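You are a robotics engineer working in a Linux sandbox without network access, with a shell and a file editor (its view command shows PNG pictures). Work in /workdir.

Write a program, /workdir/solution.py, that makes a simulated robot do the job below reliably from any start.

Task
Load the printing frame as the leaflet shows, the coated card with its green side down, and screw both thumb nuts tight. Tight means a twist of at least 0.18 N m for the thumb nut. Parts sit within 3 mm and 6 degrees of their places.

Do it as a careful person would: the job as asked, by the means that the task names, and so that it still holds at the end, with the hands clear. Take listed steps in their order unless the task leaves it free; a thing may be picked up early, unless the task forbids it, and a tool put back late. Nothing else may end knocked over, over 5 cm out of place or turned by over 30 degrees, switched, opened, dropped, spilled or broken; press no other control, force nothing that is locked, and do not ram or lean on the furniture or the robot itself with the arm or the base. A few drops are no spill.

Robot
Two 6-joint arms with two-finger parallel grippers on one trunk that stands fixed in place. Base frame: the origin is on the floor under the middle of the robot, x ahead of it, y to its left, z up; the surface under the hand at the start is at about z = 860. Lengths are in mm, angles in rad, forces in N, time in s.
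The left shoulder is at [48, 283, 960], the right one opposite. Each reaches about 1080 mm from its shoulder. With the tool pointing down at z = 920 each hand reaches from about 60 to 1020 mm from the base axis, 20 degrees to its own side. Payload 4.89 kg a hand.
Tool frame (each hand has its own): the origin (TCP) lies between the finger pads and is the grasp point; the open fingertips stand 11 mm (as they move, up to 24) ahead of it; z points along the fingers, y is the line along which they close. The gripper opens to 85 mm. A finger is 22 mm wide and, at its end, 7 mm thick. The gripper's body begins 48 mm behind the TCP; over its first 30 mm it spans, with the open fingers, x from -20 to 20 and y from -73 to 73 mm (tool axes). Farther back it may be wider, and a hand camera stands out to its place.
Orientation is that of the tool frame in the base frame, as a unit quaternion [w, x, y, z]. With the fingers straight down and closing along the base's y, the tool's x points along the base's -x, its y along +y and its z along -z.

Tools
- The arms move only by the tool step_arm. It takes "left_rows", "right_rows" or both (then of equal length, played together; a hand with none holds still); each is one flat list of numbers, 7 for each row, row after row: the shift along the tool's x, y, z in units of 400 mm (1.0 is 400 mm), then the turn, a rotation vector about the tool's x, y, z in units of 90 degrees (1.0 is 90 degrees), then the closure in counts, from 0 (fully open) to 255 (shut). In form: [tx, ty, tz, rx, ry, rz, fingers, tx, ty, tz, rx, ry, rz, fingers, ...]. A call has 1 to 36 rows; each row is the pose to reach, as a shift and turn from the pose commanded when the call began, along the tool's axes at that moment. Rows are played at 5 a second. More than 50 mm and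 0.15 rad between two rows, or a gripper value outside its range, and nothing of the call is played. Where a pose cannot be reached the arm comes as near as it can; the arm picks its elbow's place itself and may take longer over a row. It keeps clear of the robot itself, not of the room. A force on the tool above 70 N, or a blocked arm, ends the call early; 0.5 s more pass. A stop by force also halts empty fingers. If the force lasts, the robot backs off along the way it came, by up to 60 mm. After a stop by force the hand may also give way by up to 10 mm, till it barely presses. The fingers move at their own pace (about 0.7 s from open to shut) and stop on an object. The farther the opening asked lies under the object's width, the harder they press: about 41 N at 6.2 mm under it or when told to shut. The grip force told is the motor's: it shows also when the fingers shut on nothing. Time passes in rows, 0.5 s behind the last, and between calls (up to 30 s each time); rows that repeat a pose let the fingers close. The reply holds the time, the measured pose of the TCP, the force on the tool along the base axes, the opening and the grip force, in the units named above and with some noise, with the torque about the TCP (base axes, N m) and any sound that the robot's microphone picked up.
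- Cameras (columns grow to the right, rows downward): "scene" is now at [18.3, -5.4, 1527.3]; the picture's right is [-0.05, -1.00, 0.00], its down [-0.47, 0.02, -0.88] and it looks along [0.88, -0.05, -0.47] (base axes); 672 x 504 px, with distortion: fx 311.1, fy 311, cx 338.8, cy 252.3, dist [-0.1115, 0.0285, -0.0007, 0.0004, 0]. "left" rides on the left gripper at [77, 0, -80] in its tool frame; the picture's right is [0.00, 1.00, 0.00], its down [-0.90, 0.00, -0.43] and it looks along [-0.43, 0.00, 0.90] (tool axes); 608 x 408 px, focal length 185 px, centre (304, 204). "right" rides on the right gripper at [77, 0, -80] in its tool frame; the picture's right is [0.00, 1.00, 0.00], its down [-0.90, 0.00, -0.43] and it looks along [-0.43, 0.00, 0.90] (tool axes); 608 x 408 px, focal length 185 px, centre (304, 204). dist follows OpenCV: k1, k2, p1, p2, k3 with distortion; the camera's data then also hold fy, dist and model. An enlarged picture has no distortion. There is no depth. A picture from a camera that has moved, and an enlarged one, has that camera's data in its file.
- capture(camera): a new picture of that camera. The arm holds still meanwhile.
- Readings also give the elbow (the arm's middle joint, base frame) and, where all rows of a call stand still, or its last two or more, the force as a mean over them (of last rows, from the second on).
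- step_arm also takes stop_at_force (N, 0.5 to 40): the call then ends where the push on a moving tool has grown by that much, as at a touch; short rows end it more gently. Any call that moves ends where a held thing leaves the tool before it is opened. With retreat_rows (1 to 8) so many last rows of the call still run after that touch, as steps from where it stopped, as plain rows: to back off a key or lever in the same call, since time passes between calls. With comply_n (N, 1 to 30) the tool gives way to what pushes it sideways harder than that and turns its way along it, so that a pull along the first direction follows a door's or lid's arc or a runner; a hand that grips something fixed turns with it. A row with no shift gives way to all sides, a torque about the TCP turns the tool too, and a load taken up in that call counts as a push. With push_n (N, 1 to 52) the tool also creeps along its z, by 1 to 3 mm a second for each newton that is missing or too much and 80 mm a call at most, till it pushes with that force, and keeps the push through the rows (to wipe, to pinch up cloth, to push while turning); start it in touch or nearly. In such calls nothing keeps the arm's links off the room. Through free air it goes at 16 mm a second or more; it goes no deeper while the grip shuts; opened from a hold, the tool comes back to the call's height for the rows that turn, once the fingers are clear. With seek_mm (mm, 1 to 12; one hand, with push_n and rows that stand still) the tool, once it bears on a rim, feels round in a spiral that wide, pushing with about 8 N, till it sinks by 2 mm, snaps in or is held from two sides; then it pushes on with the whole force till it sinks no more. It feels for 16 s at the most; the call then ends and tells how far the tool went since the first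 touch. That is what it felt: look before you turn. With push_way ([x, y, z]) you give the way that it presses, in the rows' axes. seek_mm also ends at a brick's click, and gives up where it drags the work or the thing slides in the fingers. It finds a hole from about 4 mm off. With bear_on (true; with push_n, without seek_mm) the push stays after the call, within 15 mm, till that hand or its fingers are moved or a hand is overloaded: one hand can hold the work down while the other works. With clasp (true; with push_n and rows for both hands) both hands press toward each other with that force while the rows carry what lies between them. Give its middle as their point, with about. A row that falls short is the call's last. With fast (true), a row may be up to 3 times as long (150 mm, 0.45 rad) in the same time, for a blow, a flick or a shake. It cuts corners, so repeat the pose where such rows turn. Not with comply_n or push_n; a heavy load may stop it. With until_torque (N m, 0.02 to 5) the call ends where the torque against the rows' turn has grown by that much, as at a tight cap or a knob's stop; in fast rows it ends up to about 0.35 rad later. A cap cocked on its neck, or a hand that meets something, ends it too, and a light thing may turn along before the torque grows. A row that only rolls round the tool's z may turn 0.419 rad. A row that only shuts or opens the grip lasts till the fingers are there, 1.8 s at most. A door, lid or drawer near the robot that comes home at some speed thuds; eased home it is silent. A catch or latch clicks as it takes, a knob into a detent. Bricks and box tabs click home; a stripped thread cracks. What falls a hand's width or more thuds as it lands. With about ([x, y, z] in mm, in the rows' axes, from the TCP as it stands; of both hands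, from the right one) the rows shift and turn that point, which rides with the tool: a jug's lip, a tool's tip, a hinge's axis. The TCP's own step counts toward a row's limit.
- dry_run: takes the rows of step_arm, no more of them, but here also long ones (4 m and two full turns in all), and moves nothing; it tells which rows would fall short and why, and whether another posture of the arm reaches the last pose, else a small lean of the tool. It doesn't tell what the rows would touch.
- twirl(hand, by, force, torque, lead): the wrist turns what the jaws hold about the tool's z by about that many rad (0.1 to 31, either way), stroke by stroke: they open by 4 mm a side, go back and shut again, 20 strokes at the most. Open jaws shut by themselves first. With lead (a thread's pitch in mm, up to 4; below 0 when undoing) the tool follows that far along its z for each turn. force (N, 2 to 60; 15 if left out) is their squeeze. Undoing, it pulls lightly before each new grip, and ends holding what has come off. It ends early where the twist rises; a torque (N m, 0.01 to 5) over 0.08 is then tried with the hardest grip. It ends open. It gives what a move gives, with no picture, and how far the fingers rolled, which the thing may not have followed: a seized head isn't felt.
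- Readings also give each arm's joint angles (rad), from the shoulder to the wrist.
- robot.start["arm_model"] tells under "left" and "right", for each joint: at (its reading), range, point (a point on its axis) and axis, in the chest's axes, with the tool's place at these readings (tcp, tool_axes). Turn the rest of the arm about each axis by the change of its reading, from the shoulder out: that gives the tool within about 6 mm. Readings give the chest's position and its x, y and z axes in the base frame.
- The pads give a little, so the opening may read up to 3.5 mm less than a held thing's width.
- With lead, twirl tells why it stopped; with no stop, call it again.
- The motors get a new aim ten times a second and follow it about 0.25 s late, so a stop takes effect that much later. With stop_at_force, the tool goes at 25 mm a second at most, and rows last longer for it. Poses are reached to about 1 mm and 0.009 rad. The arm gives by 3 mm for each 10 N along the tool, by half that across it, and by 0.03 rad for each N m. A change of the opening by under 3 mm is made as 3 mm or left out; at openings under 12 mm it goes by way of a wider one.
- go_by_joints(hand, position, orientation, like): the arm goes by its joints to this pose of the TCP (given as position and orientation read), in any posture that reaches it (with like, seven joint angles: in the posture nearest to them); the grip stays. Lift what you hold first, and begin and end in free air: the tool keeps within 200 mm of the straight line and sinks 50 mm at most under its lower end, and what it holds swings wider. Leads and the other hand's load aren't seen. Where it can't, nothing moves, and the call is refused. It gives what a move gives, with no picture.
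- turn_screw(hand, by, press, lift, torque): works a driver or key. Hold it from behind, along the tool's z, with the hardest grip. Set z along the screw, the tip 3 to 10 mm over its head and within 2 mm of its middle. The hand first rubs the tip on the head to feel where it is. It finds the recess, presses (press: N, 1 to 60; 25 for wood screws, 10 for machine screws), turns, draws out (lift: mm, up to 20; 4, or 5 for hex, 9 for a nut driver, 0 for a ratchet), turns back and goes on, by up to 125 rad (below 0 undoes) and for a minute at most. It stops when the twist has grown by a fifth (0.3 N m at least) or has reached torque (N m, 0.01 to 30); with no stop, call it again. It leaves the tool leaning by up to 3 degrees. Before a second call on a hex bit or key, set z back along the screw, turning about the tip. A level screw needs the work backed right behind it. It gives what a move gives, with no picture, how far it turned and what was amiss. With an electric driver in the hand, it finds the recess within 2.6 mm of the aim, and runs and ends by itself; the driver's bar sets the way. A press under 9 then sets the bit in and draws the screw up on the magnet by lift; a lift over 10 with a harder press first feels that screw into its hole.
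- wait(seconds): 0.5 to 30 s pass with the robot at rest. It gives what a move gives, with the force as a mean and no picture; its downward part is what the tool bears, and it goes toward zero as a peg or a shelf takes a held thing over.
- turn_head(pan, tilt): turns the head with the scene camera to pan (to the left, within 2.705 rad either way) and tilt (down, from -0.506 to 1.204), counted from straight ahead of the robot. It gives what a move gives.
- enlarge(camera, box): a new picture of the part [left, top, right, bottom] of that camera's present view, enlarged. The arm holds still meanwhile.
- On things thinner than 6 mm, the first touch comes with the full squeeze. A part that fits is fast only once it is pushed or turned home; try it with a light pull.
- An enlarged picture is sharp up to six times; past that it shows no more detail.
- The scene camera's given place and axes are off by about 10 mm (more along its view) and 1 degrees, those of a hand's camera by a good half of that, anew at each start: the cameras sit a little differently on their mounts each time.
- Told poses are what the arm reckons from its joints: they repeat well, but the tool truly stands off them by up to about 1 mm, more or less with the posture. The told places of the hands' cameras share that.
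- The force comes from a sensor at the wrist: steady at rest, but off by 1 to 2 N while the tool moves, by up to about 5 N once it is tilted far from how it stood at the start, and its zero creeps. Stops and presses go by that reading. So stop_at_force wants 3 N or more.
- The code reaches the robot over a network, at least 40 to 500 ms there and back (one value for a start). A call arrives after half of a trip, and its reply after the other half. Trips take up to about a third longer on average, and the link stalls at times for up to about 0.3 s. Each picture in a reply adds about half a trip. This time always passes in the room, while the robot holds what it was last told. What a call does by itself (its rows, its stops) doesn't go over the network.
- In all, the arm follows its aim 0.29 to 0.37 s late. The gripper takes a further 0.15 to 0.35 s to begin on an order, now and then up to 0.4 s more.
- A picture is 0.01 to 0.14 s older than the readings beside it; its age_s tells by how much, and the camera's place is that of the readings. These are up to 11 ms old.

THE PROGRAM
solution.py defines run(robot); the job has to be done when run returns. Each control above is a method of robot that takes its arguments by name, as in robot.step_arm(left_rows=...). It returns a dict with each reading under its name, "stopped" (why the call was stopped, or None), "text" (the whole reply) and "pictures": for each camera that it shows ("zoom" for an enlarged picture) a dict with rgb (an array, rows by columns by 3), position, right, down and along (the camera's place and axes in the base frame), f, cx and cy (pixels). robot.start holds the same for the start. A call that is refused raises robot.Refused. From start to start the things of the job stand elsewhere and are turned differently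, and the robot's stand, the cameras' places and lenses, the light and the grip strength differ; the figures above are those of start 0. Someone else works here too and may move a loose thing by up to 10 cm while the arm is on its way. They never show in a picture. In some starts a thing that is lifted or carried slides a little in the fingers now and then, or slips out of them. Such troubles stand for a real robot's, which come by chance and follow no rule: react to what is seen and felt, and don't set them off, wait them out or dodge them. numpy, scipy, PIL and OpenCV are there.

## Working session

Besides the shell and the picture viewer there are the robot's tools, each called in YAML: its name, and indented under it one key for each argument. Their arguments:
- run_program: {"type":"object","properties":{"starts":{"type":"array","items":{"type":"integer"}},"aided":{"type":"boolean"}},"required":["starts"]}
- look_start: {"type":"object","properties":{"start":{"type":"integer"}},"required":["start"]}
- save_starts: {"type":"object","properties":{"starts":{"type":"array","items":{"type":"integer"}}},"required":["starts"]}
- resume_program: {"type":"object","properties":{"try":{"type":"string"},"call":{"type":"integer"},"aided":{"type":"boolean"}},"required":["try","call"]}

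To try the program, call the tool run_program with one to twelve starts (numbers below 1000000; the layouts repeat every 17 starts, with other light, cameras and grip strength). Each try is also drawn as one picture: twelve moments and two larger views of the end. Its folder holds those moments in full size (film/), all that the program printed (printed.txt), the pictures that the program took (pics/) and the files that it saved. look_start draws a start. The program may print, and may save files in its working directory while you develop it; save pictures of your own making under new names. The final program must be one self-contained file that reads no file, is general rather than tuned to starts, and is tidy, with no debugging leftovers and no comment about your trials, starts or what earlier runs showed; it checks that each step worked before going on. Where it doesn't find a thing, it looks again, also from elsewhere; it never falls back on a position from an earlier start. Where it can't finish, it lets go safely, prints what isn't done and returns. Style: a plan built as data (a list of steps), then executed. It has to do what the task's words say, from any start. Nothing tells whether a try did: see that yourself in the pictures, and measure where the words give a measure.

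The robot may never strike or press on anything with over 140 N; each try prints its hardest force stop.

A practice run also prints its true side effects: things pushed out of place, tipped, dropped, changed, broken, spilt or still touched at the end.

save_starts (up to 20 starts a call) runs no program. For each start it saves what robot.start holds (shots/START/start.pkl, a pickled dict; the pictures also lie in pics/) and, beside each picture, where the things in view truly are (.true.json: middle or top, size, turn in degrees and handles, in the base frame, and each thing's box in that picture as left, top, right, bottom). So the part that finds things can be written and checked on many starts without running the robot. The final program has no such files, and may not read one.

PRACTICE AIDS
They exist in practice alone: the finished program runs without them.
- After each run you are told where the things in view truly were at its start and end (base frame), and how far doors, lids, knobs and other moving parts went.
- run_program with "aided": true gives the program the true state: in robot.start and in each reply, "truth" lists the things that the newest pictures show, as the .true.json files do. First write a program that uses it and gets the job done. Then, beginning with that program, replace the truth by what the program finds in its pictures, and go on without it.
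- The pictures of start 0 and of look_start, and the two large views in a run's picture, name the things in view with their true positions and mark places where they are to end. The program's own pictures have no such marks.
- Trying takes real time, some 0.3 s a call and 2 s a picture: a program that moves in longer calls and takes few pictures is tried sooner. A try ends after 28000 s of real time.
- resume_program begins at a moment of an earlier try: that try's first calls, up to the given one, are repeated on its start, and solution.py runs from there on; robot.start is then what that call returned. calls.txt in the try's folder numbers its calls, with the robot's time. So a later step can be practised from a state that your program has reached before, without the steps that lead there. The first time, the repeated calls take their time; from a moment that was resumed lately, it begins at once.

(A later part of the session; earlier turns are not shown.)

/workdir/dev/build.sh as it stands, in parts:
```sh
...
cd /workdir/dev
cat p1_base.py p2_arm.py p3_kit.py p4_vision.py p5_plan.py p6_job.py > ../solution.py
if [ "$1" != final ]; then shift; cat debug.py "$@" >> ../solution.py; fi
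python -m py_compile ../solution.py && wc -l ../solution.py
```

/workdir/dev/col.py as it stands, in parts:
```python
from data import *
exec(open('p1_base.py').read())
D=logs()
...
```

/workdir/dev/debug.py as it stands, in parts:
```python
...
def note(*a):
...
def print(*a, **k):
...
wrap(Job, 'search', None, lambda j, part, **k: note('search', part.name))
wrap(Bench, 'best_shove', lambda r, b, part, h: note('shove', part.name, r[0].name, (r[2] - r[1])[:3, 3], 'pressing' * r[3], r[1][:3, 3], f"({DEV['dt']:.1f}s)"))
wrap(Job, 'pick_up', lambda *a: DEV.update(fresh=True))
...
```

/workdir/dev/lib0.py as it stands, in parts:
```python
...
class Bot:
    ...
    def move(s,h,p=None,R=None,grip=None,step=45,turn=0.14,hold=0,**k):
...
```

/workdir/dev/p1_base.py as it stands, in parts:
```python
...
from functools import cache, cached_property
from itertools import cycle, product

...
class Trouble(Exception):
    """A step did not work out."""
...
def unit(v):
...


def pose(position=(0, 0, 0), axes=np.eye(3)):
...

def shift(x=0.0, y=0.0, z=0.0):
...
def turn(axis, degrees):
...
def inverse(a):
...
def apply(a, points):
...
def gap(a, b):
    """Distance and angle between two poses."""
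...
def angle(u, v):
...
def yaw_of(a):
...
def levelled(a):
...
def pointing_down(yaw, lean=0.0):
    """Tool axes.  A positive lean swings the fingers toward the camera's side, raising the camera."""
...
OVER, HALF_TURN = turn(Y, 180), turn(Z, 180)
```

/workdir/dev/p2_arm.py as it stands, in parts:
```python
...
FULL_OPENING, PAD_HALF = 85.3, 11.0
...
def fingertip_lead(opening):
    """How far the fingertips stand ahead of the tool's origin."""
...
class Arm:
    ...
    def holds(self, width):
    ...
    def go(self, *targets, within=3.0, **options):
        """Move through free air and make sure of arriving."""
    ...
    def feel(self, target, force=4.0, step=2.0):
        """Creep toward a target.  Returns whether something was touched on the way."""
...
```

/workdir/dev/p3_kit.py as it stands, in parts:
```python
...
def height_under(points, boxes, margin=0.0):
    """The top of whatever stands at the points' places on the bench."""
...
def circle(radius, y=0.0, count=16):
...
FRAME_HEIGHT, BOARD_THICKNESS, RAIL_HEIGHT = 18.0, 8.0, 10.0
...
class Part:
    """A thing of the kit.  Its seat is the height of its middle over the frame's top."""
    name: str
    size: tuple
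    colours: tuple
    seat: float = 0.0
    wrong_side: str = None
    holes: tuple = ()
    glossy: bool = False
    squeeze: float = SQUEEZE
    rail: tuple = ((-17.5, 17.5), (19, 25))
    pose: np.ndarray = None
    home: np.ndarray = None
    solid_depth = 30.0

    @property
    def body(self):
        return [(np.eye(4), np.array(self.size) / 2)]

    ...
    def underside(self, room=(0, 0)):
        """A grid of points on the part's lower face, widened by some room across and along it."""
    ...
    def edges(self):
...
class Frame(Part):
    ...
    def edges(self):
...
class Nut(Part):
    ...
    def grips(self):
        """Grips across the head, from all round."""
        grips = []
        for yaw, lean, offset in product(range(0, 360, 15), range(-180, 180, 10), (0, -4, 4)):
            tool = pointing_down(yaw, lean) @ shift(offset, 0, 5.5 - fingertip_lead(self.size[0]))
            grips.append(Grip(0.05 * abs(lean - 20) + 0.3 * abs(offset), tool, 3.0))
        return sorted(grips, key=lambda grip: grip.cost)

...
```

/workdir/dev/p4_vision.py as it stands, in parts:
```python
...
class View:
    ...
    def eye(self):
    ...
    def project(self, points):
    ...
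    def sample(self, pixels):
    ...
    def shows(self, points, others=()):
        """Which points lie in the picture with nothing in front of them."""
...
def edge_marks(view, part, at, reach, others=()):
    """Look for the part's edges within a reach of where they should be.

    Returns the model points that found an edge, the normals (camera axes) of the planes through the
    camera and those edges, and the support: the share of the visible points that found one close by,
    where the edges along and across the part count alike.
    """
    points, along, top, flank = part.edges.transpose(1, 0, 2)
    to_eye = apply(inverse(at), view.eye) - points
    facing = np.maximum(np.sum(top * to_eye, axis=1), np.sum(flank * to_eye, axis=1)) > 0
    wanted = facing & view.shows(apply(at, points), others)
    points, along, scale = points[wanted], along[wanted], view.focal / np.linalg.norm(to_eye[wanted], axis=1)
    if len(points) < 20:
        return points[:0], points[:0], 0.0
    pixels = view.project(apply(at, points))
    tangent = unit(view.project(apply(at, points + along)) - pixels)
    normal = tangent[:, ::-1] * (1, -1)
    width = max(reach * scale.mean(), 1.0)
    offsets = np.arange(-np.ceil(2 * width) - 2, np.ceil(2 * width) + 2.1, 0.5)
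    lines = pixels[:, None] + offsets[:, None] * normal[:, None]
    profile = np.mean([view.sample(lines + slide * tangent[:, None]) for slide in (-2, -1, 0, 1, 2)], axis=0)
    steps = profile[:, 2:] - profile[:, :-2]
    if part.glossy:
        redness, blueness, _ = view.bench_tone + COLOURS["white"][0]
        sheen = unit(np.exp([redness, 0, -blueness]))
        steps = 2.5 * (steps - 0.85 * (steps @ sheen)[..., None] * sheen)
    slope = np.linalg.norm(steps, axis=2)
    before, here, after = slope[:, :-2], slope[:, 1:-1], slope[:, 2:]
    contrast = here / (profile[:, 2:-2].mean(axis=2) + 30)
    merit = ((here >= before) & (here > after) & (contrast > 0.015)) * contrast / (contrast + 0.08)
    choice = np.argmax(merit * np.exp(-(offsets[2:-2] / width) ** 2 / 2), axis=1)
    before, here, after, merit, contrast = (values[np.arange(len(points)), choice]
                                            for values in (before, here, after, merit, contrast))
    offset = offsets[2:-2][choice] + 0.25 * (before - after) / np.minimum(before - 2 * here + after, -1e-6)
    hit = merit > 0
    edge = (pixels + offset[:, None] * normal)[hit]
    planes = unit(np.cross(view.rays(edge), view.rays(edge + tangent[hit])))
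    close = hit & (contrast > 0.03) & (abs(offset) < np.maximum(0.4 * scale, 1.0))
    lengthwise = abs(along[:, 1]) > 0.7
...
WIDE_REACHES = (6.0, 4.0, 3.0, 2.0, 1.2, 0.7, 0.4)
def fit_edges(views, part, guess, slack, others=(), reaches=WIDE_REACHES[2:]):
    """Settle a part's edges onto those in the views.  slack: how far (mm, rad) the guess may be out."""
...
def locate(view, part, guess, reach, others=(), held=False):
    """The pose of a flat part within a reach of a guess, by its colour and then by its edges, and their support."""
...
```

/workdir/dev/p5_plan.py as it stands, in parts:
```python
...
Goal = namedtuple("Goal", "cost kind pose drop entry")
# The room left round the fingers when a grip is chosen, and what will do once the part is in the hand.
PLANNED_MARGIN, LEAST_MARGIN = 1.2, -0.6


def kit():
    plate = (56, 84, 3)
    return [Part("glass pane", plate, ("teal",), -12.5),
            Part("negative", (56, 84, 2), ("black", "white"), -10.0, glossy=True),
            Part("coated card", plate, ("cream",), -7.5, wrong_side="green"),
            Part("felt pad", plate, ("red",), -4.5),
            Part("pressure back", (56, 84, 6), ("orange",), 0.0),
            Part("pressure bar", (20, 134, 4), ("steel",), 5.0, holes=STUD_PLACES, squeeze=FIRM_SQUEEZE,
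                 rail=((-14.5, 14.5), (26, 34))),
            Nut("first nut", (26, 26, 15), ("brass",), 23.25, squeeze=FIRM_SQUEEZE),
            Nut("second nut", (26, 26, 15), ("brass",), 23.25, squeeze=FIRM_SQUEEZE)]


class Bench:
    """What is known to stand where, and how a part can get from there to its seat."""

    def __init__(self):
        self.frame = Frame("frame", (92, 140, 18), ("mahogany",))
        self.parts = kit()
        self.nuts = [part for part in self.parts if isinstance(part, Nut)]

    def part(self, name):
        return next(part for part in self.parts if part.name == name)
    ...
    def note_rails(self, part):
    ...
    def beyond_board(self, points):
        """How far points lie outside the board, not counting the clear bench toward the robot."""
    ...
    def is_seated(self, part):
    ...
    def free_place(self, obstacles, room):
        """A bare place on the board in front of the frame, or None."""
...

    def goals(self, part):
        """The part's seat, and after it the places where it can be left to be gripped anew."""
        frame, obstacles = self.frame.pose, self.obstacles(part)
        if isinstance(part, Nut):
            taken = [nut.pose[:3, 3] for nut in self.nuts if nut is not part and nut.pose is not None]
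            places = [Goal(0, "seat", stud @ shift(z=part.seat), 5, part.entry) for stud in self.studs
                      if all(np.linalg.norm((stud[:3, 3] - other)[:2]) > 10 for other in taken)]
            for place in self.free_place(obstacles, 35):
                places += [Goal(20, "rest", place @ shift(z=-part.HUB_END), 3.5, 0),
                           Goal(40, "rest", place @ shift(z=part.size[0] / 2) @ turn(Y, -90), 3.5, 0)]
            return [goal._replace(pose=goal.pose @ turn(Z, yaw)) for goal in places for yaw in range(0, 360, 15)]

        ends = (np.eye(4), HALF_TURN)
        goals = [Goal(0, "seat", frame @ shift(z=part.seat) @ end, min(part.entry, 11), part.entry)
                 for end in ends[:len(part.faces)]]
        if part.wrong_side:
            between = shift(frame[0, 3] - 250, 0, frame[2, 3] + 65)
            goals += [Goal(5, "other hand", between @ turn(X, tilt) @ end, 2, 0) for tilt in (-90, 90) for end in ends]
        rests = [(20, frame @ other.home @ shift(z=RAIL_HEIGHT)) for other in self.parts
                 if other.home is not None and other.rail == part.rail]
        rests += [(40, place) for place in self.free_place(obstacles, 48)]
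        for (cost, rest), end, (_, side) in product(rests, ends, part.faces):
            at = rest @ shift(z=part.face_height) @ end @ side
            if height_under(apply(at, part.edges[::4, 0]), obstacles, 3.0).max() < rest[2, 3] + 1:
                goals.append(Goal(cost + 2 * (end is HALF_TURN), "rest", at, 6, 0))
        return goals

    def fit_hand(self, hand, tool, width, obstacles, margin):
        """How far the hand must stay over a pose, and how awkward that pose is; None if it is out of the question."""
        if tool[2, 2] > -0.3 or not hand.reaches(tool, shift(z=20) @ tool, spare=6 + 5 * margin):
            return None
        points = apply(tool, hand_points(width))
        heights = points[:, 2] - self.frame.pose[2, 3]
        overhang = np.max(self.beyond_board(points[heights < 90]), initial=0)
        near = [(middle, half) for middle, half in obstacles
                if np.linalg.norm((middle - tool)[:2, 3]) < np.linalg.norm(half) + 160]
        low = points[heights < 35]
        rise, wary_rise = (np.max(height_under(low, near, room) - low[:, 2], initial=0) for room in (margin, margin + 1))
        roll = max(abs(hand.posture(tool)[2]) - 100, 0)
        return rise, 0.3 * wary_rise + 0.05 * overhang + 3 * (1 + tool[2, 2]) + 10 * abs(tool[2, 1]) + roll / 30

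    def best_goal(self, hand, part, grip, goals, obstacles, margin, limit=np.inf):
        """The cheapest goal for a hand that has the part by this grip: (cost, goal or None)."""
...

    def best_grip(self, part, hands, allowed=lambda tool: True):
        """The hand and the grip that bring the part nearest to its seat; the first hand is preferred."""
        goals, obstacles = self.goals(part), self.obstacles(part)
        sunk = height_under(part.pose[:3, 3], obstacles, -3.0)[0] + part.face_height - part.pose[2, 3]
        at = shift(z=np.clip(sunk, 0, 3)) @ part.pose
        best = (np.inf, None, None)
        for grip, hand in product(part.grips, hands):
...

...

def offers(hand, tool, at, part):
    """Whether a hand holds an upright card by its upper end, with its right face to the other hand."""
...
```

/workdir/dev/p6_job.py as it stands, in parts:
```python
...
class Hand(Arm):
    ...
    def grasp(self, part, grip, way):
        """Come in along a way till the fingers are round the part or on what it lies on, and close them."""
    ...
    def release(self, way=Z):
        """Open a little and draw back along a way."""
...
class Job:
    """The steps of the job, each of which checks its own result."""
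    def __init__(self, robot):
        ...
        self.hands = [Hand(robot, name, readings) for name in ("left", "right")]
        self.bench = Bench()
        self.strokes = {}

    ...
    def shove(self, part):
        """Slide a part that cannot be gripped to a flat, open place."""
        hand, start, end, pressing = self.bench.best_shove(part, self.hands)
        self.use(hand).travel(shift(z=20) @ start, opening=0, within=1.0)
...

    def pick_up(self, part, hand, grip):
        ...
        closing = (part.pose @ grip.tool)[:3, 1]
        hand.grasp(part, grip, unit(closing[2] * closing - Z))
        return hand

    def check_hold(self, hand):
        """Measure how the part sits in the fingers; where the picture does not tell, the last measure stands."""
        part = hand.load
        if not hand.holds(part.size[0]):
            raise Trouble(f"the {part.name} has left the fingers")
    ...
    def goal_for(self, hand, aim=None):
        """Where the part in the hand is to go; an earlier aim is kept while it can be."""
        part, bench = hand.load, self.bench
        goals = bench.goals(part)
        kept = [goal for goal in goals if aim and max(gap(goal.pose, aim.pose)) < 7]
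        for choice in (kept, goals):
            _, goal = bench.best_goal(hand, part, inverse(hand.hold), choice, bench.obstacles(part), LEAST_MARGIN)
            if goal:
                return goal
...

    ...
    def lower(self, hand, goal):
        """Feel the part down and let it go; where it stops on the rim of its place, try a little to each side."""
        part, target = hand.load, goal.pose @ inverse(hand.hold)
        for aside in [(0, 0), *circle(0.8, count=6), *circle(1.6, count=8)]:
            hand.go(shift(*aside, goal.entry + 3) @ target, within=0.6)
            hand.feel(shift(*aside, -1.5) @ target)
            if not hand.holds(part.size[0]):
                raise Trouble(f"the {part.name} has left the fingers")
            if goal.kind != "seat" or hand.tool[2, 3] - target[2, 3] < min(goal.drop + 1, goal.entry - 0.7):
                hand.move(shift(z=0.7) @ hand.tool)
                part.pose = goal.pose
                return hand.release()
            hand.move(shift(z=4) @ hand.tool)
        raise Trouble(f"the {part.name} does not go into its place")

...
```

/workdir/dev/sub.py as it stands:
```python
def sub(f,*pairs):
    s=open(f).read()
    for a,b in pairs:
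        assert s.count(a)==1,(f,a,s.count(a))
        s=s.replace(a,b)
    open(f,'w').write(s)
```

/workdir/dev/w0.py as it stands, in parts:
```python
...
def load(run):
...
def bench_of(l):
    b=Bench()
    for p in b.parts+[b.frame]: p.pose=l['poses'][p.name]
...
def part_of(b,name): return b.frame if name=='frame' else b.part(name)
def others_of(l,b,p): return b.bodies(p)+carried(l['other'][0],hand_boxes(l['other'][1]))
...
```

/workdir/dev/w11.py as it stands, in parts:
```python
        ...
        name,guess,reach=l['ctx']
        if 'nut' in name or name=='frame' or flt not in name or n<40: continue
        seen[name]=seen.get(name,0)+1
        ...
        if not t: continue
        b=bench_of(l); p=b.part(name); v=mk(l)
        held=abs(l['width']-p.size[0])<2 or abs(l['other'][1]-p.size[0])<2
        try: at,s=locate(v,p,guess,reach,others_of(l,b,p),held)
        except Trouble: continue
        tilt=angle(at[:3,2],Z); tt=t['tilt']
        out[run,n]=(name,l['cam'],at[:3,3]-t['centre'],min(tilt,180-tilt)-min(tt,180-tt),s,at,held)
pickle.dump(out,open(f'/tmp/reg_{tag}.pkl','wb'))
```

```bash
cd /workdir/dev; cp p4_vision.py /tmp/p4_old.py; python - <<'E'
from sub import sub
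sub('p4_vision.py',
("""    points, along, top, flank = part.edges.transpose(1, 0, 2)
    to_eye = apply(inverse(at), view.eye) - points
    facing = np.maximum(np.sum(top * to_eye, axis=1), np.sum(flank * to_eye, axis=1)) > 0
    wanted = facing & view.shows(apply(at, points), others)
    points, along, scale = points[wanted], along[wanted], view.focal / np.linalg.norm(to_eye[wanted], axis=1)
    if len(points) < 20:
        return points[:0], points[:0], 0.0
    pixels = view.project(apply(at, points))
    tangent = unit(view.project(apply(at, points + along)) - pixels)
    normal = tangent[:, ::-1] * (1, -1)
""",
"""    to_eye = apply(inverse(at), view.eye) - part.edges[:, 0]
    facing = np.sum(part.edges[:, 2:] * to_eye[:, None], axis=2) > 0
    wanted = facing.any(axis=1) & view.shows(apply(at, part.edges[:, 0]), others)
    points, along, _, flank = part.edges[wanted].transpose(1, 0, 2)
    if len(points) < 20:
        return points[:0], points[:0], 0.0
    scale = view.focal / np.linalg.norm(to_eye[wanted], axis=1)
    pixels, inland = (view.project(apply(at, points - depth * flank)) for depth in (0, reach + 2))
    tangent = unit(view.project(apply(at, points + along)) - pixels)
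    normal = tangent[:, ::-1] * (1, -1)
    normal *= np.where(np.sum(normal * (inland - pixels), axis=1, keepdims=True) > 0, -1, 1)
"""),
("""    choice = np.argmax(merit * np.exp""",
"""    # Just inside an edge of the face, the picture has the colour of the face.
    strangeness = np.log((np.roll(profile, 3, axis=1)[:, 2:-2] + 30) / (view.sample(inland[:, None]) + 30))
    merit *= np.where(facing[wanted, :1], 1 / (1 + 25 * np.mean(strangeness ** 2, axis=2)), 1)
    choice = np.argmax(merit * np.exp"""))
sub('w11.py',("        if 'nut' in name or name=='frame' or flt","        if 'nut' in name or flt"),
("p=b.part(name); v","p=part_of(b,name); v"),
("        try: at,s=locate(v,p,guess,reach,others_of(l,b,p),held)",
"        try: at,s=locate(v,p,guess,reach,others_of(l,b,p),held) if name!='frame' else fit_edges([v],p,levelled(guess),(reach,reach,reach,.004,.004,reach/200),others_of(l,b,p),WIDE_REACHES[reach<=8:])"),
("at[:3,3]-t['centre']","at[:3,3]-t['centre']+(0,0,1.5*(name=='frame'))"))
E
(time python w11.py new) 2>&1 | grep real & (python w11.py base '' /tmp/p4_old.py); wait; python w12.py base new | cut -c1-3500
```

```text
real	9m4.829s
base
  glass pane     n 103 xy 3.18 z 2.40 tilt 1.45 sup 0.93 gross 7 weak 11
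  frame          n 154 xy 0.50 z 0.75 tilt 0.15 sup 0.83 gross 5 weak 11
  negative       n 92 xy 1.02 z 0.56 tilt 0.84 sup 0.93 gross 0 weak 2
  coated card    n 94 xy 0.75 z 0.54 tilt 0.68 sup 0.96 gross 0 weak 2
  felt pad       n 112 xy 0.50 z 0.37 tilt 0.58 sup 0.97 gross 8 weak 0
  pressure back  n 93 xy 0.94 z 0.46 tilt 1.04 sup 0.95 gross 17 weak 1
  pressure bar   n 49 xy 3.61 z 1.94 tilt 1.58 sup 0.90 gross 23 weak 4
new
  glass pane     n 103 xy 3.06 z 2.18 tilt 1.50 sup 0.93 gross 6 weak 11
  frame          n 154 xy 0.50 z 0.80 tilt 0.13 sup 0.82 gross 8 weak 10
  negative       n 92 xy 1.63 z 1.82 tilt 1.37 sup 0.90 gross 37 weak 2
  coated card    n 94 xy 0.78 z 0.65 tilt 0.93 sup 0.96 gross 0 weak 2
  felt pad       n 112 xy 0.45 z 0.32 tilt 0.43 sup 0.98 gross 4 weak 0
  pressure back  n 93 xy 0.73 z 0.24 tilt 0.72 sup 0.95 gross 3 weak 1
  pressure bar   n 49 xy 3.80 z 1.70 tilt 1.56 sup 0.89 gross 25 weak 4
10#62 negative [-0.9  1.7 -4.7] 0.8 0.99 | 10#64 negative [-0.8  1.2 -3.8] 2.4 0.89 | 10#83 negative [ 0.7 -3.3 -1. ] 10.5 0.85 | 10#106 frame [-0.3 -0.2 -3.3] 0.1 0.85 | 10#154 pad [ 0.   0.5 -0.3] -1.6 0.97 H | 1003#81 negative [-0.6  1.7 -4.4] 0.7 0.98 | 1003#83 negative [-0.5  1.4 -4.3] 1.0 0.96 | 1003#100 negative [-0.4  1.7 -4.2] 1.0 0.99 | 1003#106 negative [-0.4  1.5 -4. ] 0.9 0.74 H | 1003#109 negative [-0.2 -0.1 -4.1] 3.8 0.84 H | 1003#140 negative [-0.5  0.6 -0.1] 3.9 0.90 | 1003#546 bar [ 0.4 -1.6 -4.4] -0.4 0.95 | 1003#552 bar [-0.1  0.2 -2.2] -1.3 0.95 | 1003#559 bar [-0.5 -0.6 -2.1] -1.6 0.90 H | 1003#562 bar [ 0.4 -0.8 -1.7] -1.8 0.95 H | 1003#572 bar [-0.4 -0.2 -3. ] 2.4 0.95 | 1004#55 pane [-16.7 -13.8  23.3] -14.8 0.77 | 1004#89 negative [-0.7  2.  -4.3] 1.2 0.98 | 1004#91 negative [-0.8  2.  -4.2] 1.0 0.98 | 1004#107 negative [-1.2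  1.8 -4.2] 0.9 0.97 | 1004#114 negative [-0.1  0.5 -1.4] 1.7 0.90 H | 1004#117 negative [-0.2  0.6 -2. ] 2.1 0.95 H | 1004#126 negative [0.3 1.8 0.8] 1.9 0.87 | 1004#166 frame [-0.6  0.8 -3.7] 0.2 0.82 | 1005#53 pane [ -0.7 -44.9   0.1] 6.5 0.59 | 1005#81 negative [-0.9  2.3 -3.8] 0.6 0.98 | 1005#114 negative [-1.4  1.7 -4.6] 2.7 0.89 | 1005#132 negative [ -1.4   5.2 -11. ] 0.3 0.86 | 1005#199 frame [ 0.1  0.3 -2.2] 0.1 0.88 | 1008#51 pane [  1.2 -41.3   0.2] 4.6 0.60 | 1008#79 negative [-0.6  2.1 -4.3] 0.7 0.99 | 1008#96 negative [ -0.7   4.5 -11.2] 0.8 0.80 | 1008#135 negative [-0.4  0.6 -4.7] 0.1 0.97 | 1008#176 frame [-1.   0.6 -6.7] 0.1 0.61 | 1008#371 bar [ 0.   0.2 -2.2] 1.3 0.98 | 1008#398 bar [ 0.3 -0.3 -2. ] 1.8 0.95 H | 1008#410 bar [-0.1 -0.1 -2. ] 1.9 0.99 | 1009#58 pane [  3.1   7.1 -22.3] -10.1 0.60 | 1009#90 negative [-0.5  1.8 -3.8] 0.5 0.99 | 1009#169 frame [ 0.2  0.7 -5.7] 0.1 0.66 | 1009#343 bar [-0.   0.2 -1.5] 1.8 0.96 | 1009#346 bar [-0.   0.4 -2.1] 1.5 0.96 | 1009#364 bar [ 0.2  0.4 -2.7] 1.9 0.94 | 1009#374 bar [-0.4  2.8 -5.2] 0.9 0.75 H | 1009#384 bar [-0.  -0.2 -2.8] 2.7 0.97 | 1011#85 negative [-0.8  1.9 -4.4] 0.7 0.99 | 1012#59 pane [ -9.3  14.9 -29.4] -21.9 0.64 | 1012#94 negative [-0.6  2.1 -4. ] 0.9 0.99 | 1012#97 negative [-0.7  1.7 -2.8] 1.7 0.81 | 1012#114 negative [ 1.4 -0.7 -1.4] -1.5 0.90 | 1012#116 negative [-0.6  1.4 -2.8] 0.6 0.85 | 1012#137 negative [-0.  -0.1 -0.4] 1.7 0.93 | 1012#178 frame [ 0.3 -0.2 -2.9] 0.0 0.91 | 1012#207 pad [0.4 2.  0.7] -2.0 0.81 | 1012#219 pad [ 0.6 -0.8  0.7] -1.6 0.96 H | 1012#222 pad [ 0.3 -1.1  0.4] -1.7 0.97 H | 1012#265 back [-0.2  0.6  0. ] -1.7 0.87 H | 1012#268 back [-0.5  0.4  0. ] -1.6 0.90 H | 1012#306 bar [ 0.2  0.3 -2.1] 2.2 0.96 | 1012#309 bar [-0.   0.8 -2.2] 1.8 0.98 | 1012#328 bar [-0.7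  0.3 -2.1] 1.2 1.00 | 1012#335 bar [-0.3  2.9 -3.6] 0.0 0.85 H | 1012#351 bar [-0.2 -0.6 -2.9] 2.3 0.94 | 1016#56 pane [  3.   14.8 -40.5] -4.1 0.66 | 1016#85 negative [-1.   2.  -3.9] 0.7 0.98 | 1016#87 negative [-0.9  1.7 -3.9] 2.0 0.96 | 1017#116 negative [-0.9  1.5 -3.1] 1.9 0.83 | 1017#199 frame [ 0.2 -0.  -2.8] 0.1 0.88 | 1017#278 back [-0.2 -0.9  1.1] -1.6 0.87 | 1017#299 bar [-0.2  0.2 -1.4] 1.5 0.96 | 1017#313 bar [ 0.4 -0.  -2.3] 2.3 1.00 | 16#67 negative [-0.9  1.9 -4.3] 0.6 0.97 | 16#70 negative [-0.6  1.4 -2.8] 1.8 0.83 | 16#269 bar [-0.   0.2 -1.8] 2.0 0.94 | 16#292 bar [-0.3  0.3 -2.5] 2.0 0.95 | 32#66 negative [-0.8  1.7 -4.2] 0.8 0.98 | 32#69 negative [-0.6  1.5 -3.5] 2.1 0.83 | 32#75 negative [ 0.1  1.7 -0.4] 0.8 0.93 H | 32#94 negative [0.4 0.7 0.1] 1.9 0.95 | 32#118 frame [ 0.2  0.4 -2.5] 0.1 0.85 | 3
```

```bash
cd /workdir/dev; python - <<'E'
from sub import sub
sub('p4_vision.py',
("""    # Just inside an edge of the face, the picture has the colour of the face.
    strangeness = np.log((np.roll(profile, 3, axis=1)[:, 2:-2] + 30) / (view.sample(inland[:, None]) + 30))
    merit *= np.where(facing[wanted, :1], 1 / (1 + 25 * np.mean(strangeness ** 2, axis=2)), 1)
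""","""    if part.plain:
        strangeness = np.log((np.roll(profile, 3, axis=1)[:, 2:-2] + 30) / (view.sample(inland[:, None]) + 30))
        merit *= np.where(facing[wanted, :1], 1 / (1 + 25 * np.mean(strangeness ** 2, axis=2)), 1)
"""))
sub('p3_kit.py',("""    glossy: bool = False
""","""    glossy: bool = False
    plain: bool = False  # its face has one colour right up to the edge
"""))
sub('p5_plan.py',('("red",), -4.5)','("red",), -4.5, plain=True)'),('("orange",), 0.0)','("orange",), 0.0, plain=True)'))
E
ls ../shots | tr '\n' ' '; python - <<'E'
import json,glob
for s in range(17):
    fs=glob.glob(f'/workdir/shots/{s}/pics/*.true.json')
    d={}
    for f in fs:
        j=json.load(open(f)); 
        for t in (j if isinstance(j,list) else j.get('things',j)):
            d[t['name'],tuple(t.get('centre') or t.get('middle') or t.get('top'))]=t
    if s==0: print(list(d.values())[0])
    print(s,[(k[0].split()[-1],*map(int,k[1])) for k in d if k[0] in('glass pane','fern negative','coated card','felt pad','pressure back','pressure bar','thumb nut','printing frame')])
E
```

```text
0 1 10 11 12 13 14 15 16 2 3 4 5 6 7 8 9 {'name': 'glass pane', 'centre': [885.0, 225.0, 879.0], 'size': [84.0, 56.0, 3.0], 'yaw': -90.0, 'tilt': 0, 'foot_top_z': [878.0, 881.0], 'box': [280, 271, 311, 286]}
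0 [('pane', 885, 225, 879), ('negative', 780, 110, 879), ('card', 780, 225, 879), ('pad', 780, -285, 879), ('back', 780, -165, 881), ('bar', 890, -190, 880), ('nut', 839, -231, 875), ('nut', 725, -331, 875)]
1 [('pane', 885, 275, 879), ('negative', 780, 160, 879), ('card', 780, 275, 879), ('pad', 780, -235, 879), ('back', 780, -115, 881), ('bar', 890, -140, 880), ('nut', 701, -227, 868), ('nut', 939, -154, 875)]
2 [('pane', 885, 325, 879), ('negative', 780, 210, 879), ('card', 780, 325, 879), ('pad', 780, -185, 879), ('back', 780, -65, 881), ('bar', 890, -90, 880), ('nut', 701, -111, 868), ('nut', 959, -90, 868)]
3 [('pane', 835, 275, 879), ('negative', 730, 160, 879), ('card', 730, 275, 879), ('pad', 730, -235, 879), ('back', 730, -115, 881), ('bar', 840, -140, 880), ('nut', 652, -211, 870), ('nut', 829, -304, 867)]
4 [('pane', 835, 275, 879), ('negative', 730, 160, 879), ('card', 730, 275, 879), ('pad', 730, -235, 879), ('back', 730, -115, 881), ('bar', 840, -140, 880), ('nut', 898, -193, 875), ('nut', 695, -30, 875), ('frame', 825, 30, 887)]
5 [('pane', 835, 275, 879), ('negative', 730, 160, 879), ('card', 730, 275, 879), ('pad', 730, -235, 879), ('back', 730, -115, 881), ('bar', 840, -140, 880), ('nut', 826, -273, 875), ('nut', 915, -112, 867)]
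6 [('pane', 835, 275, 879), ('negative', 730, 160, 879), ('card', 730, 275, 879), ('pad', 730, -235, 879), ('back', 730, -115, 881), ('bar', 840, -140, 880), ('nut', 892, -288, 875), ('nut', 880, -223, 875)]
7 [('pane', 835, 275, 879), ('negative', 730, 160, 879), ('card', 730, 275, 879), ('pad', 730, -235, 879), ('back', 730, -115, 881), ('bar', 840, -140, 880), ('nut', 909, -57, 870), ('nut', 914, -195, 867)]
8 [('pane', 885, 325, 879), ('negative', 780, 210, 879), ('card', 780, 325, 879), ('pad', 780, -185, 879), ('back', 780, -65, 881), ('bar', 890, -90, 880), ('nut', 778, 45, 875), ('nut', 697, -141, 873), ('frame', 875, 80, 888)]
9 [('pane', 835, 175, 879), ('negative', 730, 60, 879), ('card', 730, 175, 879), ('pad', 730, -335, 879), ('back', 730, -215, 881), ('bar', 840, -240, 880), ('nut', 743, -93, 875), ('nut', 887, -194, 875)]
10 [('pane', 885, 275, 879), ('negative', 780, 160, 879), ('card', 780, 275, 879), ('pad', 780, -235, 879), ('back', 780, -115, 881), ('bar', 890, -140, 880), ('nut', 786, -27, 875), ('nut', 940, -111, 875)]
11 [('pane', 885, 225, 879), ('negative', 780, 110, 879), ('card', 780, 225, 879), ('pad', 780, -285, 879), ('back', 780, -165, 881), ('bar', 890, -190, 880), ('nut', 703, -271, 871), ('nut', 717, -360, 873)]
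12 [('pane', 835, 275, 879), ('negative', 730, 160, 879), ('card', 730, 275, 879), ('pad', 730, -235, 879), ('back', 730, -115, 881), ('bar', 840, -140, 880), ('nut', 689, -29, 875), ('nut', 645, -295, 867), ('frame', 825, 30, 887)]
13 [('pane', 885, 225, 879), ('negative', 780, 110, 879), ('card', 780, 225, 879), ('pad', 780, -285, 879), ('back', 780, -165, 881), ('bar', 890, -190, 880), ('nut', 835, -263, 875), ('nut', 844, -313, 875)]
14 [('pane', 835, 225, 879), ('negative', 730, 110, 879), ('card', 730, 225, 879), ('pad', 730, -285, 879), ('back', 730, -165, 881), ('bar', 840, -190, 880), ('nut', 870, -351, 868), ('nut', 892, -218, 875), ('frame', 825, -20, 888)]
15 [('pane', 835, 175, 879), ('negative', 730, 60, 879), ('card', 730, 175, 879), ('pad', 730, -335, 879), ('back', 730, -215, 881), ('bar', 840, -240, 880), ('nut', 913, -225, 873), ('nut', 889, -403, 873), ('frame', 825, -70, 888)]
16 [('pane', 835, 175, 879), ('negative', 730, 60, 879), ('card', 730, 175, 879), ('pad', 730, -335, 879), ('back', 730, -215, 881), ('bar', 840, -240, 880), ('nut', 888, -358, 875), ('nut', 885, -433, 867)]
```

```bash
cd /workdir/dev; cp p5_plan.py /tmp/p5_old.py; cp p6_job.py /tmp/p6_old.py; python - <<'E'
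from sub import sub
s=open('p5_plan.py').read()
a=s.index('    def goals(self, part):'); b=s.index('    def fit_hand(')
s=s[:a]+'''    def seats(self, part):
        """Where the part belongs; a card may also go to the other hand, to be turned over."""
        frame = self.frame.pose
        if isinstance(part, Nut):
            taken = [nut.pose[:3, 3] for nut in self.nuts if nut is not part and nut.pose is not None]
            return [Goal(0, "seat", stud @ shift(z=part.seat) @ turn(Z, yaw), 5, part.entry)
                    for stud, yaw in product(self.studs, range(0, 360, 15))
                    if all(np.linalg.norm((stud[:3, 3] - other)[:2]) > 10 for other in taken)]
        goals = [Goal(0, "seat", frame @ shift(z=part.seat) @ end, min(part.entry, 11), part.entry)
                 for end in ENDS[:len(part.faces)]]
        if part.wrong_side:
            between = shift(frame[0, 3] - 250, 0, frame[2, 3] + 65)
            goals += [Goal(5, "other hand", between @ turn(X, tilt) @ end, 2, 0) for tilt in (-90, 90) for end in ENDS]
        return goals

    def rests(self, part):
        """The places where a part can be left to be gripped anew."""
        obstacles = self.obstacles(part)
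        if isinstance(part, Nut):
            attitudes = ((0, shift(z=-part.HUB_END)), (20, shift(z=part.size[0] / 2) @ turn(Y, -90)))
            return [Goal(cost, "rest", place @ turn(Z, heading) @ attitude @ turn(Z, yaw), 3.5, 0)
                    for place, (cost, attitude) in product(self.free_place(obstacles, 35), attitudes)
                    for heading, yaw in product(range(0, 360, 90 if cost else 360), range(0, 360, 15))]
        places = [(0, self.frame.pose @ other.home @ shift(z=RAIL_HEIGHT)) for other in self.parts
                  if other.home is not None] + [(20, place) for place in self.free_place(obstacles, 48)]
        goals = []
        for (cost, place), end, (_, side) in product(places, ENDS, part.faces):
            at = place @ shift(z=part.face_height) @ end @ side
            if height_under(apply(at, part.edges[::4, 0]), obstacles, 3.0).max() < place[2, 3] + 1:
                goals.append(Goal(cost + 2 * (end is HALF_TURN), "rest", at, 6, 0))
        return goals

    def choices(self, part):
        """Lists of goals, the better first: the seat, the rests from which a hand gets to the seat, any rest."""
        seats = self.seats(part)
        yield seats
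        rests = self.rests(part)
        if not isinstance(part, Nut):
            easy = [grip for grip in part.grips if grip.cost < 2.5]
            yield [rest for rest in rests if self.cheapest_grip(part, rest.pose, self.hands, easy, seats)]
        yield rests

'''+s[b:]
a=s.index('    def best_grip('); b=s.index('def offers(')
s=s[:a]+'''    def cheapest_grip(self, part, at, hands, grips, goals):
        """The hand and the grip that best take a part from a pose to a goal, or None; the first hand is preferred."""
        obstacles, best = self.obstacles(part), (np.inf, None)
        for grip, hand in product(grips, hands):
            cost, tool = grip.cost + 2 * hands.index(hand), at @ grip.tool
            fit = cost < best[0] and self.fit_hand(hand, tool, part.size[0], obstacles, PLANNED_MARGIN)
            if fit and fit[0] <= max(grip.spare - 15 * abs(tool[2, 1]), 0):
                cost += fit[1] + 2 * fit[0] / grip.spare + 2 * sum(max(gap(tool, other)) < 4 for other in self.misses)
                held = inverse(at) @ shift(z=fit[0]) @ tool
                onward, goal = self.best_goal(hand, part, held, goals, obstacles, PLANNED_MARGIN, best[0] - cost)
                if goal:
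                    best = (cost + onward, (hand, grip))
        return best[1]

    def best_grip(self, part, hands, allowed=lambda tool: True):
        """The hand and the grip that bring the part nearest to its seat."""
        sunk = height_under(part.pose[:3, 3], self.obstacles(part), -3.0)[0] + part.face_height - part.pose[2, 3]
        at = shift(z=np.clip(sunk, 0, 3)) @ part.pose
        grips = [grip for grip in part.grips if allowed(at @ grip.tool)]
        for goals in self.choices(part):
            if choice := self.cheapest_grip(part, at, hands, grips, goals):
                return choice
        raise Trouble(f"there is no room to grip the {part.name}")

    def ways_to_flat(self, part):
        """Slides that leave a part lying flat with room for the fingers, best first.

        A good one is short, square to an edge, nowhere uphill, and has not been tried from here before.
        """
        obstacles = self.obstacles(part)
        at = part.pose @ (OVER if part.pose[2, 2] < 0 else np.eye(4))
        points, surroundings = apply(at, part.underside()), apply(levelled(at), part.underside((20, 6)))
        start = height_under(points, obstacles, 2.0)
        tried = [way for place, way in self.shoves if gap(place, part.pose)[0] < 8]
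        ways = []
        for heading in np.arange(0, 360, 22.5):
            heights, climb = start, 0.0
            for distance in range(5, 141, 5):
                way = distance * turn(Z, yaw_of(at) + heading)[:3, 0]
                limits = np.minimum(np.maximum(points[:, 2] + 2.5, start), heights.max())
                heights = height_under(points + way, obstacles, 2.0)
                climb = max(climb, (heights - limits).max())
                if self.beyond_board(at[:3, 3] + way) > 0:
                    break
                if np.ptp(height_under(surroundings + way, obstacles, 2.0)) < 1:
                    repeats = sum(angle(way, other) < 30 for other in tried)
                    ways.append((distance * (1.5 if heading % 90 else 1) + 40 * climb + 200 * repeats, way))
                    break
        return [way for _, way in sorted(ways, key=lambda item: item[0])]

    def best_shove(self, part):
        """Push a part by its rear edge if shut fingers can get at that, else drag it by pressing on its face.

        Returns the hand, its first and last pose, and whether it presses.
        """
        obstacles, outline = self.obstacles(part), apply(part.pose, part.edges[:, 0]) - part.pose[:3, 3]
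        for way, pressing in product(self.ways_to_flat(part), (False, True)):
            ahead = unit(way)
            in_line = outline[abs(np.cross(outline, ahead)[:, 2]) < 4]
            behind = in_line[np.argmin(in_line @ ahead - in_line[:, 2])] - 18 * ahead - 8 * Z
            tip, run, spare = (part.size[2] / 2 * Z, way + 4 * ahead, 1.0) if pressing else (behind, way + 10 * ahead, 6.5)
            for lean, hand, yaw in product((-15, 15, -30), self.hands, (90, -90, 0, 180)):
                tool = (pose(part.pose[:3, 3] + tip) @ pointing_down(np.degrees(np.arctan2(way[1], way[0])) + yaw, lean)
                        @ shift(np.sign(lean) * PAD_HALF, 0, -fingertip_lead(0)))
                fits = [self.fit_hand(hand, pose(run * t) @ tool, 0, obstacles, 0.5) for t in np.linspace(0, 1, 7)]
                if all(fits) and max(fits)[0] < spare:
                    self.shoves.append((part.pose, way))
                    tool = shift(z=max(fits)[0]) @ tool
                    return hand, tool, pose(run) @ tool, pressing
        raise Trouble(f"the {part.name} is hemmed in")


'''+s[b:]
open('p5_plan.py','w').write(s)
sub('p5_plan.py',
("""    def __init__(self):
        self.frame =""","""    def __init__(self, hands):
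        self.hands = hands
        self.frame ="""),
("""        self.nuts = [part for part in self.parts if isinstance(part, Nut)]
""","""        self.nuts = [part for part in self.parts if isinstance(part, Nut)]
        self.misses, self.shoves = [], []  # grips that failed and slides that were tried
"""),
("PLANNED_MARGIN, LEAST_MARGIN = 1.2, -0.6\n","PLANNED_MARGIN, LEAST_MARGIN = 1.2, -0.6\nENDS = (np.eye(4), HALF_TURN)\n"))
sub('p3_kit.py',("range(-180, 180, 10), (0, -4, 4))","range(-180, 180, 10), (0, -4, 4, -7, 7))"))
sub('p1_base.py',("from itertools import cycle, product","from itertools import chain, cycle, product"))
sub('p6_job.py',
("self.bench = Bench()","self.bench = Bench(self.hands)"),
("self.bench.best_shove(part, self.hands)","self.bench.best_shove(part)"),
("""        goals = bench.goals(part)
        kept = [goal for goal in goals if aim and max(gap(goal.pose, aim.pose)) < 7]
        for choice in (kept, goals):
            _, goal = bench.best_goal(hand, part, inverse(hand.hold), choice, bench.obstacles(part), LEAST_MARGIN)
""","""        kept = [goal for goal in bench.seats(part) + bench.rests(part) if aim and max(gap(goal.pose, aim.pose)) < 7]
        for goals in chain([kept], bench.choices(part)):
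            _, goal = bench.best_goal(hand, part, inverse(hand.hold), goals, bench.obstacles(part), LEAST_MARGIN)
"""),
("""        hand.grasp(part, grip, unit(closing[2] * closing - Z))
        return hand
""","""        try:
            hand.grasp(part, grip, unit(closing[2] * closing - Z))
        except Trouble:
            self.bench.misses.append(part.pose @ grip.tool)
            raise
        return hand
"""),
("""        \"\"\"Feel the part down and let it go; where it stops on the rim of its place, try a little to each side.\"\"\"
        part, target = hand.load, goal.pose @ inverse(hand.hold)
        for aside in [(0, 0), *circle(0.8, count=6), *circle(1.6, count=8)]:
            hand.go(shift(*aside, goal.entry + 3) @ target, within=0.6)
            hand.feel(shift(*aside, -1.5) @ target)
            if not hand.holds(part.size[0]):
                raise Trouble(f"the {part.name} has left the fingers")
            if goal.kind != "seat" or hand.tool[2, 3] - target[2, 3] < min(goal.drop + 1, goal.entry - 0.7):
                hand.move(shift(z=0.7) @ hand.tool)
                part.pose = goal.pose
                return hand.release()
            hand.move(shift(z=4) @ hand.tool)
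""","""        \"\"\"Feel the part down and let it go.

        A stop on the rim of its place may be a mere graze; if it stops there again, try a little to each side.
        \"\"\"
        part, target = hand.load, goal.pose @ inverse(hand.hold)
        low_enough = min(goal.drop + 1, goal.entry - 0.7) if goal.kind == "seat" else goal.drop
        for aside in [(0, 0), *circle(0.9, count=6), *circle(1.7, count=6), (0, 0)]:
            hand.go(shift(*aside, goal.entry + 4) @ target, within=0.6)
            for _ in range(4):
                height = hand.tool[2, 3]
                touched = hand.feel(shift(*aside, -1.5) @ target)
                if not hand.holds(part.size[0]):
                    raise Trouble(f"the {part.name} has left the fingers")
                if not touched or hand.tool[2, 3] - target[2, 3] < low_enough:
                    hand.move(shift(z=0.7) @ hand.tool)
                    part.pose = goal.pose
                    return hand.release()
                if height - hand.tool[2, 3] < 0.8:
                    break
            hand.move(shift(z=4) @ hand.tool)
"""))
sub('w0.py',("b=Bench()","b=Bench([])"))
sub('debug.py',("lambda r, b, part, h: note('shove'","lambda r, b, part: note('shove'"))
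E
cat > w13.py <<'E'
"""offline walk through the planner for all frame positions"""
from w0 import *
class R: start=pickle.load(open('/workdir/shots/0/start.pkl','rb'))
OFF={'glass pane':(10,245),'negative':(-95,130),'coated card':(-95,245),'felt pad':(-95,-265),'pressure back':(-95,-145),'pressure bar':(15,-170)}
def setup(fx,fy):
    job=Job(R); b=job.bench; b.frame.pose=shift(fx,fy,885.5)
    for n,(x,y) in OFF.items():
        p=b.part(n); p.pose=shift(fx+x,fy+y,877.5+p.size[2]/2)@(OVER if p.wrong_side else np.eye(4)); b.note_rails(p)
    return job,b
def walk(job,p,rounds=5):
    b=job.bench; out=[]
    for _ in range(rounds):
        if b.is_seated(p): return ' > '.join(out)
        t=time.time()
        try: h,g=b.best_grip(p,job.hands)
        except Trouble: return ' > '.join(out+[f'NOGRIP {time.time()-t:.0f}s'])
        job.hands.sort(key=lambda o:o is not h)
        tool=p.pose@g.tool; rise=b.fit_hand(h,tool,p.size[0],b.obstacles(p),0)[0]
        h.load,h.hold=p,inverse(shift(z=rise)@tool)@p.pose
        goal=job.goal_for(h); tool2=goal.pose@inverse(h.hold)
        out.append(f"{h.name[0]}[{g.cost:.1f} lean {angle(tool[:3,2],-Z):.0f}/{angle(tool2[:3,2],-Z):.0f}] {goal.kind}{'' if goal.kind=='seat' else goal.pose[:2,3].round()} {time.time()-t:.0f}s")
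        p.pose=goal.pose; h.load=None
        if goal.kind=='other hand':
            k=job.hands[1]
            _,g=b.best_grip(p,[k],lambda tool: tool[:3,2]@p.pose[:3,2]<0 and tool[2,3]<p.pose[2,3]+16)
            job.hands.reverse(); k.load,k.hold=p,inverse(g.tool); goal=job.goal_for(k); k.load=None; p.pose=goal.pose
            out.append(f"{k.name[0]}[{g.cost:.1f}] {goal.kind}{'' if goal.kind=='seat' else goal.pose[:2,3].round()}")
    return ' > '.join(out+['LOOP'])
if sys.argv[0].endswith('w13.py'):
  for fx,fy in eval(sys.argv[1]):
    job,b=setup(fx,fy); print(fx,fy)
    for n in OFF: print('  ',n,walk(job,b.part(n)),flush=True)
E
python w13.py "[(875,80),(875,30),(875,-20)]" > /tmp/a.txt 2>&1 & python w13.py "[(825,30),(825,-20),(825,-70),(875,-70),(825,80)]" > /tmp/b.txt 2>&1; wait; cat /tmp/a.txt /tmp/b.txt
```

```text
875 80
   glass pane l[0.0 lean 0/0] seat 2s
   negative l[0.0 lean 0/0] seat 2s
   coated card l[5.4 lean 24/66] other hand[625.   0.] 4s > r[3.3] seat
   felt pad l[1.9 lean 18/18] seat 7s
   pressure back l[0.0 lean 0/0] seat 0s
   pressure bar r[3.0 lean 30/30] seat 5s
875 30
   glass pane l[0.6 lean 6/6] seat 6s
   negative l[0.6 lean 6/6] seat 9s
   coated card l[5.4 lean 24/66] other hand[625.   0.] 4s > r[2.6] seat
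   felt pad r[2.6 lean 24/24] seat 5s
   pressure back r[2.4 lean 24/24] seat 7s
   pressure bar r[2.4 lean 24/24] seat 5s
875 -20
   glass pane l[1.9 lean 18/18] seat 6s
   negative l[1.9 lean 18/18] seat 12s
   coated card l[5.4 lean 24/66] other hand[625.   0.] 4s > r[2.6] seat
   felt pad r[1.3 lean 12/12] seat 3s
   pressure back r[1.2 lean 12/12] seat 2s
   pressure bar r[1.2 lean 12/12] seat 4s
825 30
   glass pane l[0.0 lean 0/0] seat 3s
   negative l[0.0 lean 0/0] seat 2s
   coated card l[5.4 lean 24/66] other hand[575.   0.] 5s > r[2.6] seat
   felt pad r[0.0 lean 0/0] seat 1s
   pressure back r[0.0 lean 0/0] seat 0s
   pressure bar r[0.4 lean 0/0] seat 1s
825 -20
   glass pane l[0.0 lean 0/0] seat 3s
   negative l[0.0 lean 0/0] seat 2s
   coated card l[5.4 lean 24/66] other hand[575.   0.] 6s > r[2.6] seat
   felt pad r[0.0 lean 0/0] seat 1s
   pressure back r[0.0 lean 0/0] seat 0s
   pressure bar r[0.0 lean 0/0] seat 1s
825 -70
   glass pane l[1.3 lean 12/12] seat 8s
   negative r[0.0 lean 0/0] seat 7s
   coated card r[5.4 lean 24/66] other hand[575.   0.] 6s > l[2.6] seat
   felt pad r[0.0 lean 0/0] seat 1s
   pressure back r[0.0 lean 0/0] seat 0s
   pressure bar r[0.0 lean 0/0] seat 1s
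875 -70
   glass pane l[3.3 lean 30/30] seat 5s
   negative r[0.0 lean 0/0] seat 6s
   coated card r[5.4 lean 24/66] other hand[625.   0.] 6s > l[3.3] seat
   felt pad r[0.0 lean 0/0] seat 1s
   pressure back r[0.0 lean 0/0] seat 0s
   pressure bar r[0.3 lean 0/0] seat 1s
825 80
   glass pane l[0.0 lean 0/0] seat 2s
   negative l[0.0 lean 0/0] seat 2s
   coated card l[5.4 lean 24/66] other hand[575.   0.] 4s > r[2.6] seat
   felt pad r[1.3 lean 12/12] seat 4s
   pressure back r[1.2 lean 12/12] seat 3s
   pressure bar r[1.2 lean 12/12] seat 6s
```

```bash
cd /workdir/dev; cat > w14.py <<'E'
from w13 import *
if sys.argv[1]=='plates':
  for fx,fy,dz in ((878,33,-2),(878,83,-2),(878,-23,-2)):
    job,b=setup(fx,fy); b.frame.pose=shift(z=dz)@b.frame.pose; print(fx,fy)
    for n in OFF: print('  ',n,walk(job,b.part(n)),flush=True)
else:
  rng=np.random.default_rng(int(sys.argv[2]))
  for k in range(int(sys.argv[3])):
    fx,fy=[(875,80),(875,30),(875,-20),(825,-70),(825,30)][k%5]
    job,b=setup(fx,fy)
    for n in OFF: p=b.part(n); p.pose=b.frame.pose@shift(z=p.seat)
    nut=b.nuts[0]
    while True:
        xy=np.array([fx,fy])+rng.uniform((-230,-380),(85,60))
        g=height_under(np.append(xy,0),b.obstacles(nut),0)[0]
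        if height_under(np.append(xy,0),b.obstacles(nut),15)[0]<g+1 and g<870 and height_under(np.append(xy,0),b.obstacles(nut),-8)[0]>g-1: break
    kind=['down','side','down','up'][k%4]
    nut.pose=shift(*xy,g)@turn(Z,rng.uniform(0,360))@dict(up=shift(z=10.25),side=shift(z=12.75)@turn(Y,90),down=shift(z=4.75)@OVER)[kind]
    print((fx,fy),kind,nut.pose[:3,3].round(),walk(job,nut),flush=True)
E
python w14.py plates > /tmp/a.txt 2>&1 & timeout 500 python w14.py nuts 1 12 > /tmp/b.txt 2>&1; wait; cat /tmp/a.txt /tmp/b.txt
```

```text
878 33
   glass pane l[1.3 lean 12/12] seat 8s
   negative l[1.3 lean 12/12] seat 12s
   coated card l[5.4 lean 24/66] other hand[628.   0.] 4s > r[2.6] seat
   felt pad r[2.6 lean 24/24] seat 5s
   pressure back r[2.4 lean 24/24] seat 8s
   pressure bar r[2.4 lean 24/24] seat 6s
878 83
   glass pane l[0.0 lean 0/0] seat 2s
   negative l[0.0 lean 0/0] seat 2s
   coated card l[5.4 lean 24/66] other hand[628.   0.] 4s > r[3.3] seat
   felt pad l[1.9 lean 18/18] seat 6s
   pressure back l[0.0 lean 0/0] seat 0s
   pressure bar r[3.3 lean 30/30] seat 5s
878 -23
   glass pane l[1.9 lean 18/18] seat 8s
   negative l[1.9 lean 18/18] seat 14s
   coated card l[5.4 lean 24/66] other hand[628.   0.] 5s > r[2.6] seat
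   felt pad r[1.3 lean 12/12] seat 3s
   pressure back r[1.2 lean 12/12] seat 2s
   pressure bar r[1.2 lean 12/12] seat 5s
(875, 80) down [806. 118. 872.] l[8.6 lean 70/20] rest[760.  80.] 188s > l[1.5 lean 40/50] seat 10s
(875, 30) side [778.  14. 880.] l[1.0 lean 50/40] seat 9s
(875, -20) down [ 818. -388.  864.] r[9.1 lean 60/30] rest[760. -20.] 69s > r[4.6 lean 20/70] seat 45s
(825, -70) up [ 765. -305.  878.] r[0.0 lean 20/20] seat 4s
```

```bash
cd /workdir/dev; python - <<'E'
from sub import sub
sub('p5_plan.py',
("""        obstacles, best = self.obstacles(part), (np.inf, None)
        for grip, hand in product(grips, hands):
""","""        obstacles, best = self.obstacles(part), (np.inf, None)
        ups = np.reshape([goal.pose[2, :3] for goal in goals], (-1, 3))
        grips = [grip for grip in grips if (ups @ grip.tool[:3, 2] < FLATTEST).any()]
        for grip, hand in product(grips, hands):
"""),
("        if tool[2, 2] > -0.3 or not","        if tool[2, 2] > FLATTEST or not"),
("ENDS = (np","FLATTEST = -0.3  # the fingers point down by at least this share\nENDS = (np"),
("""        return rise, 0.3 * wary_rise + 0.05 * overhang + 3 * (1 + tool[2, 2]) + 10 * abs(tool[2, 1]) + roll / 30
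""","""        slant = 3 * (1 + tool[2, 2]) + 12 * max(tool[2, 2] + 0.64, 0) + 10 * abs(tool[2, 1])
        return rise, 0.3 * wary_rise + 0.05 * overhang + slant + roll / 30
"""))
E
timeout 560 python w14.py nuts 2 12 > /tmp/a.txt 2>&1 & timeout 560 python w14.py nuts 1 12 > /tmp/b.txt 2>&1; wait; cat /tmp/a.txt /tmp/b.txt
```

```text
(875, 80) down [ 727. -169.  872.] l[9.1 lean 60/30] rest[760.  80.] 131s > l[1.5 lean 40/50] seat 10s
(875, 30) side [674. -86. 872.] r[1.5 lean 40/50] seat 8s
(875, -20) down [ 704. -376.  864.] l[9.1 lean 60/30] rest[760. -20.] 77s > r[1.5 lean 40/50] seat 16s
(825, -70) up [ 802. -203.  878.] r[0.0 lean 20/20] seat 8s
(825, 30) down [731. -56. 872.] l[9.1 lean 60/30] rest[710.  30.] 226s > l[1.5 lean 40/50] seat 13s
(875, 80) side [ 860. -128.  880.] r[4.2 lean 10/10] rest[760.  80.] 48s > r[1.0 lean 50/40] seat 8s
(875, 80) down [806. 118. 872.] l[9.1 lean 60/30] rest[760.  80.] 78s > l[1.5 lean 40/50] seat 9s
(875, 30) side [778.  14. 880.] l[1.0 lean 50/40] seat 8s
(875, -20) down [ 818. -388.  864.] r[9.1 lean 60/30] rest[760. -20.] 68s > r[4.6 lean 20/70] seat 7s
(825, -70) up [ 765. -305.  878.] r[0.0 lean 20/20] seat 3s
(825, 30) down [ 691. -150.  872.] l[9.1 lean 60/30] rest[710.  30.] 137s > l[1.5 lean 40/50] seat 11s
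(875, 80) side [728.  30. 880.] l[1.5 lean 40/50] seat 9s
(875, 30) down [798.  82. 872.] l[9.1 lean 60/30] rest[760.  30.] 104s > r[1.5 lean 40/50] seat 20s
(875, -20) up [ 732. -329.  878.] r[0.0 lean 20/20] seat 3s
```

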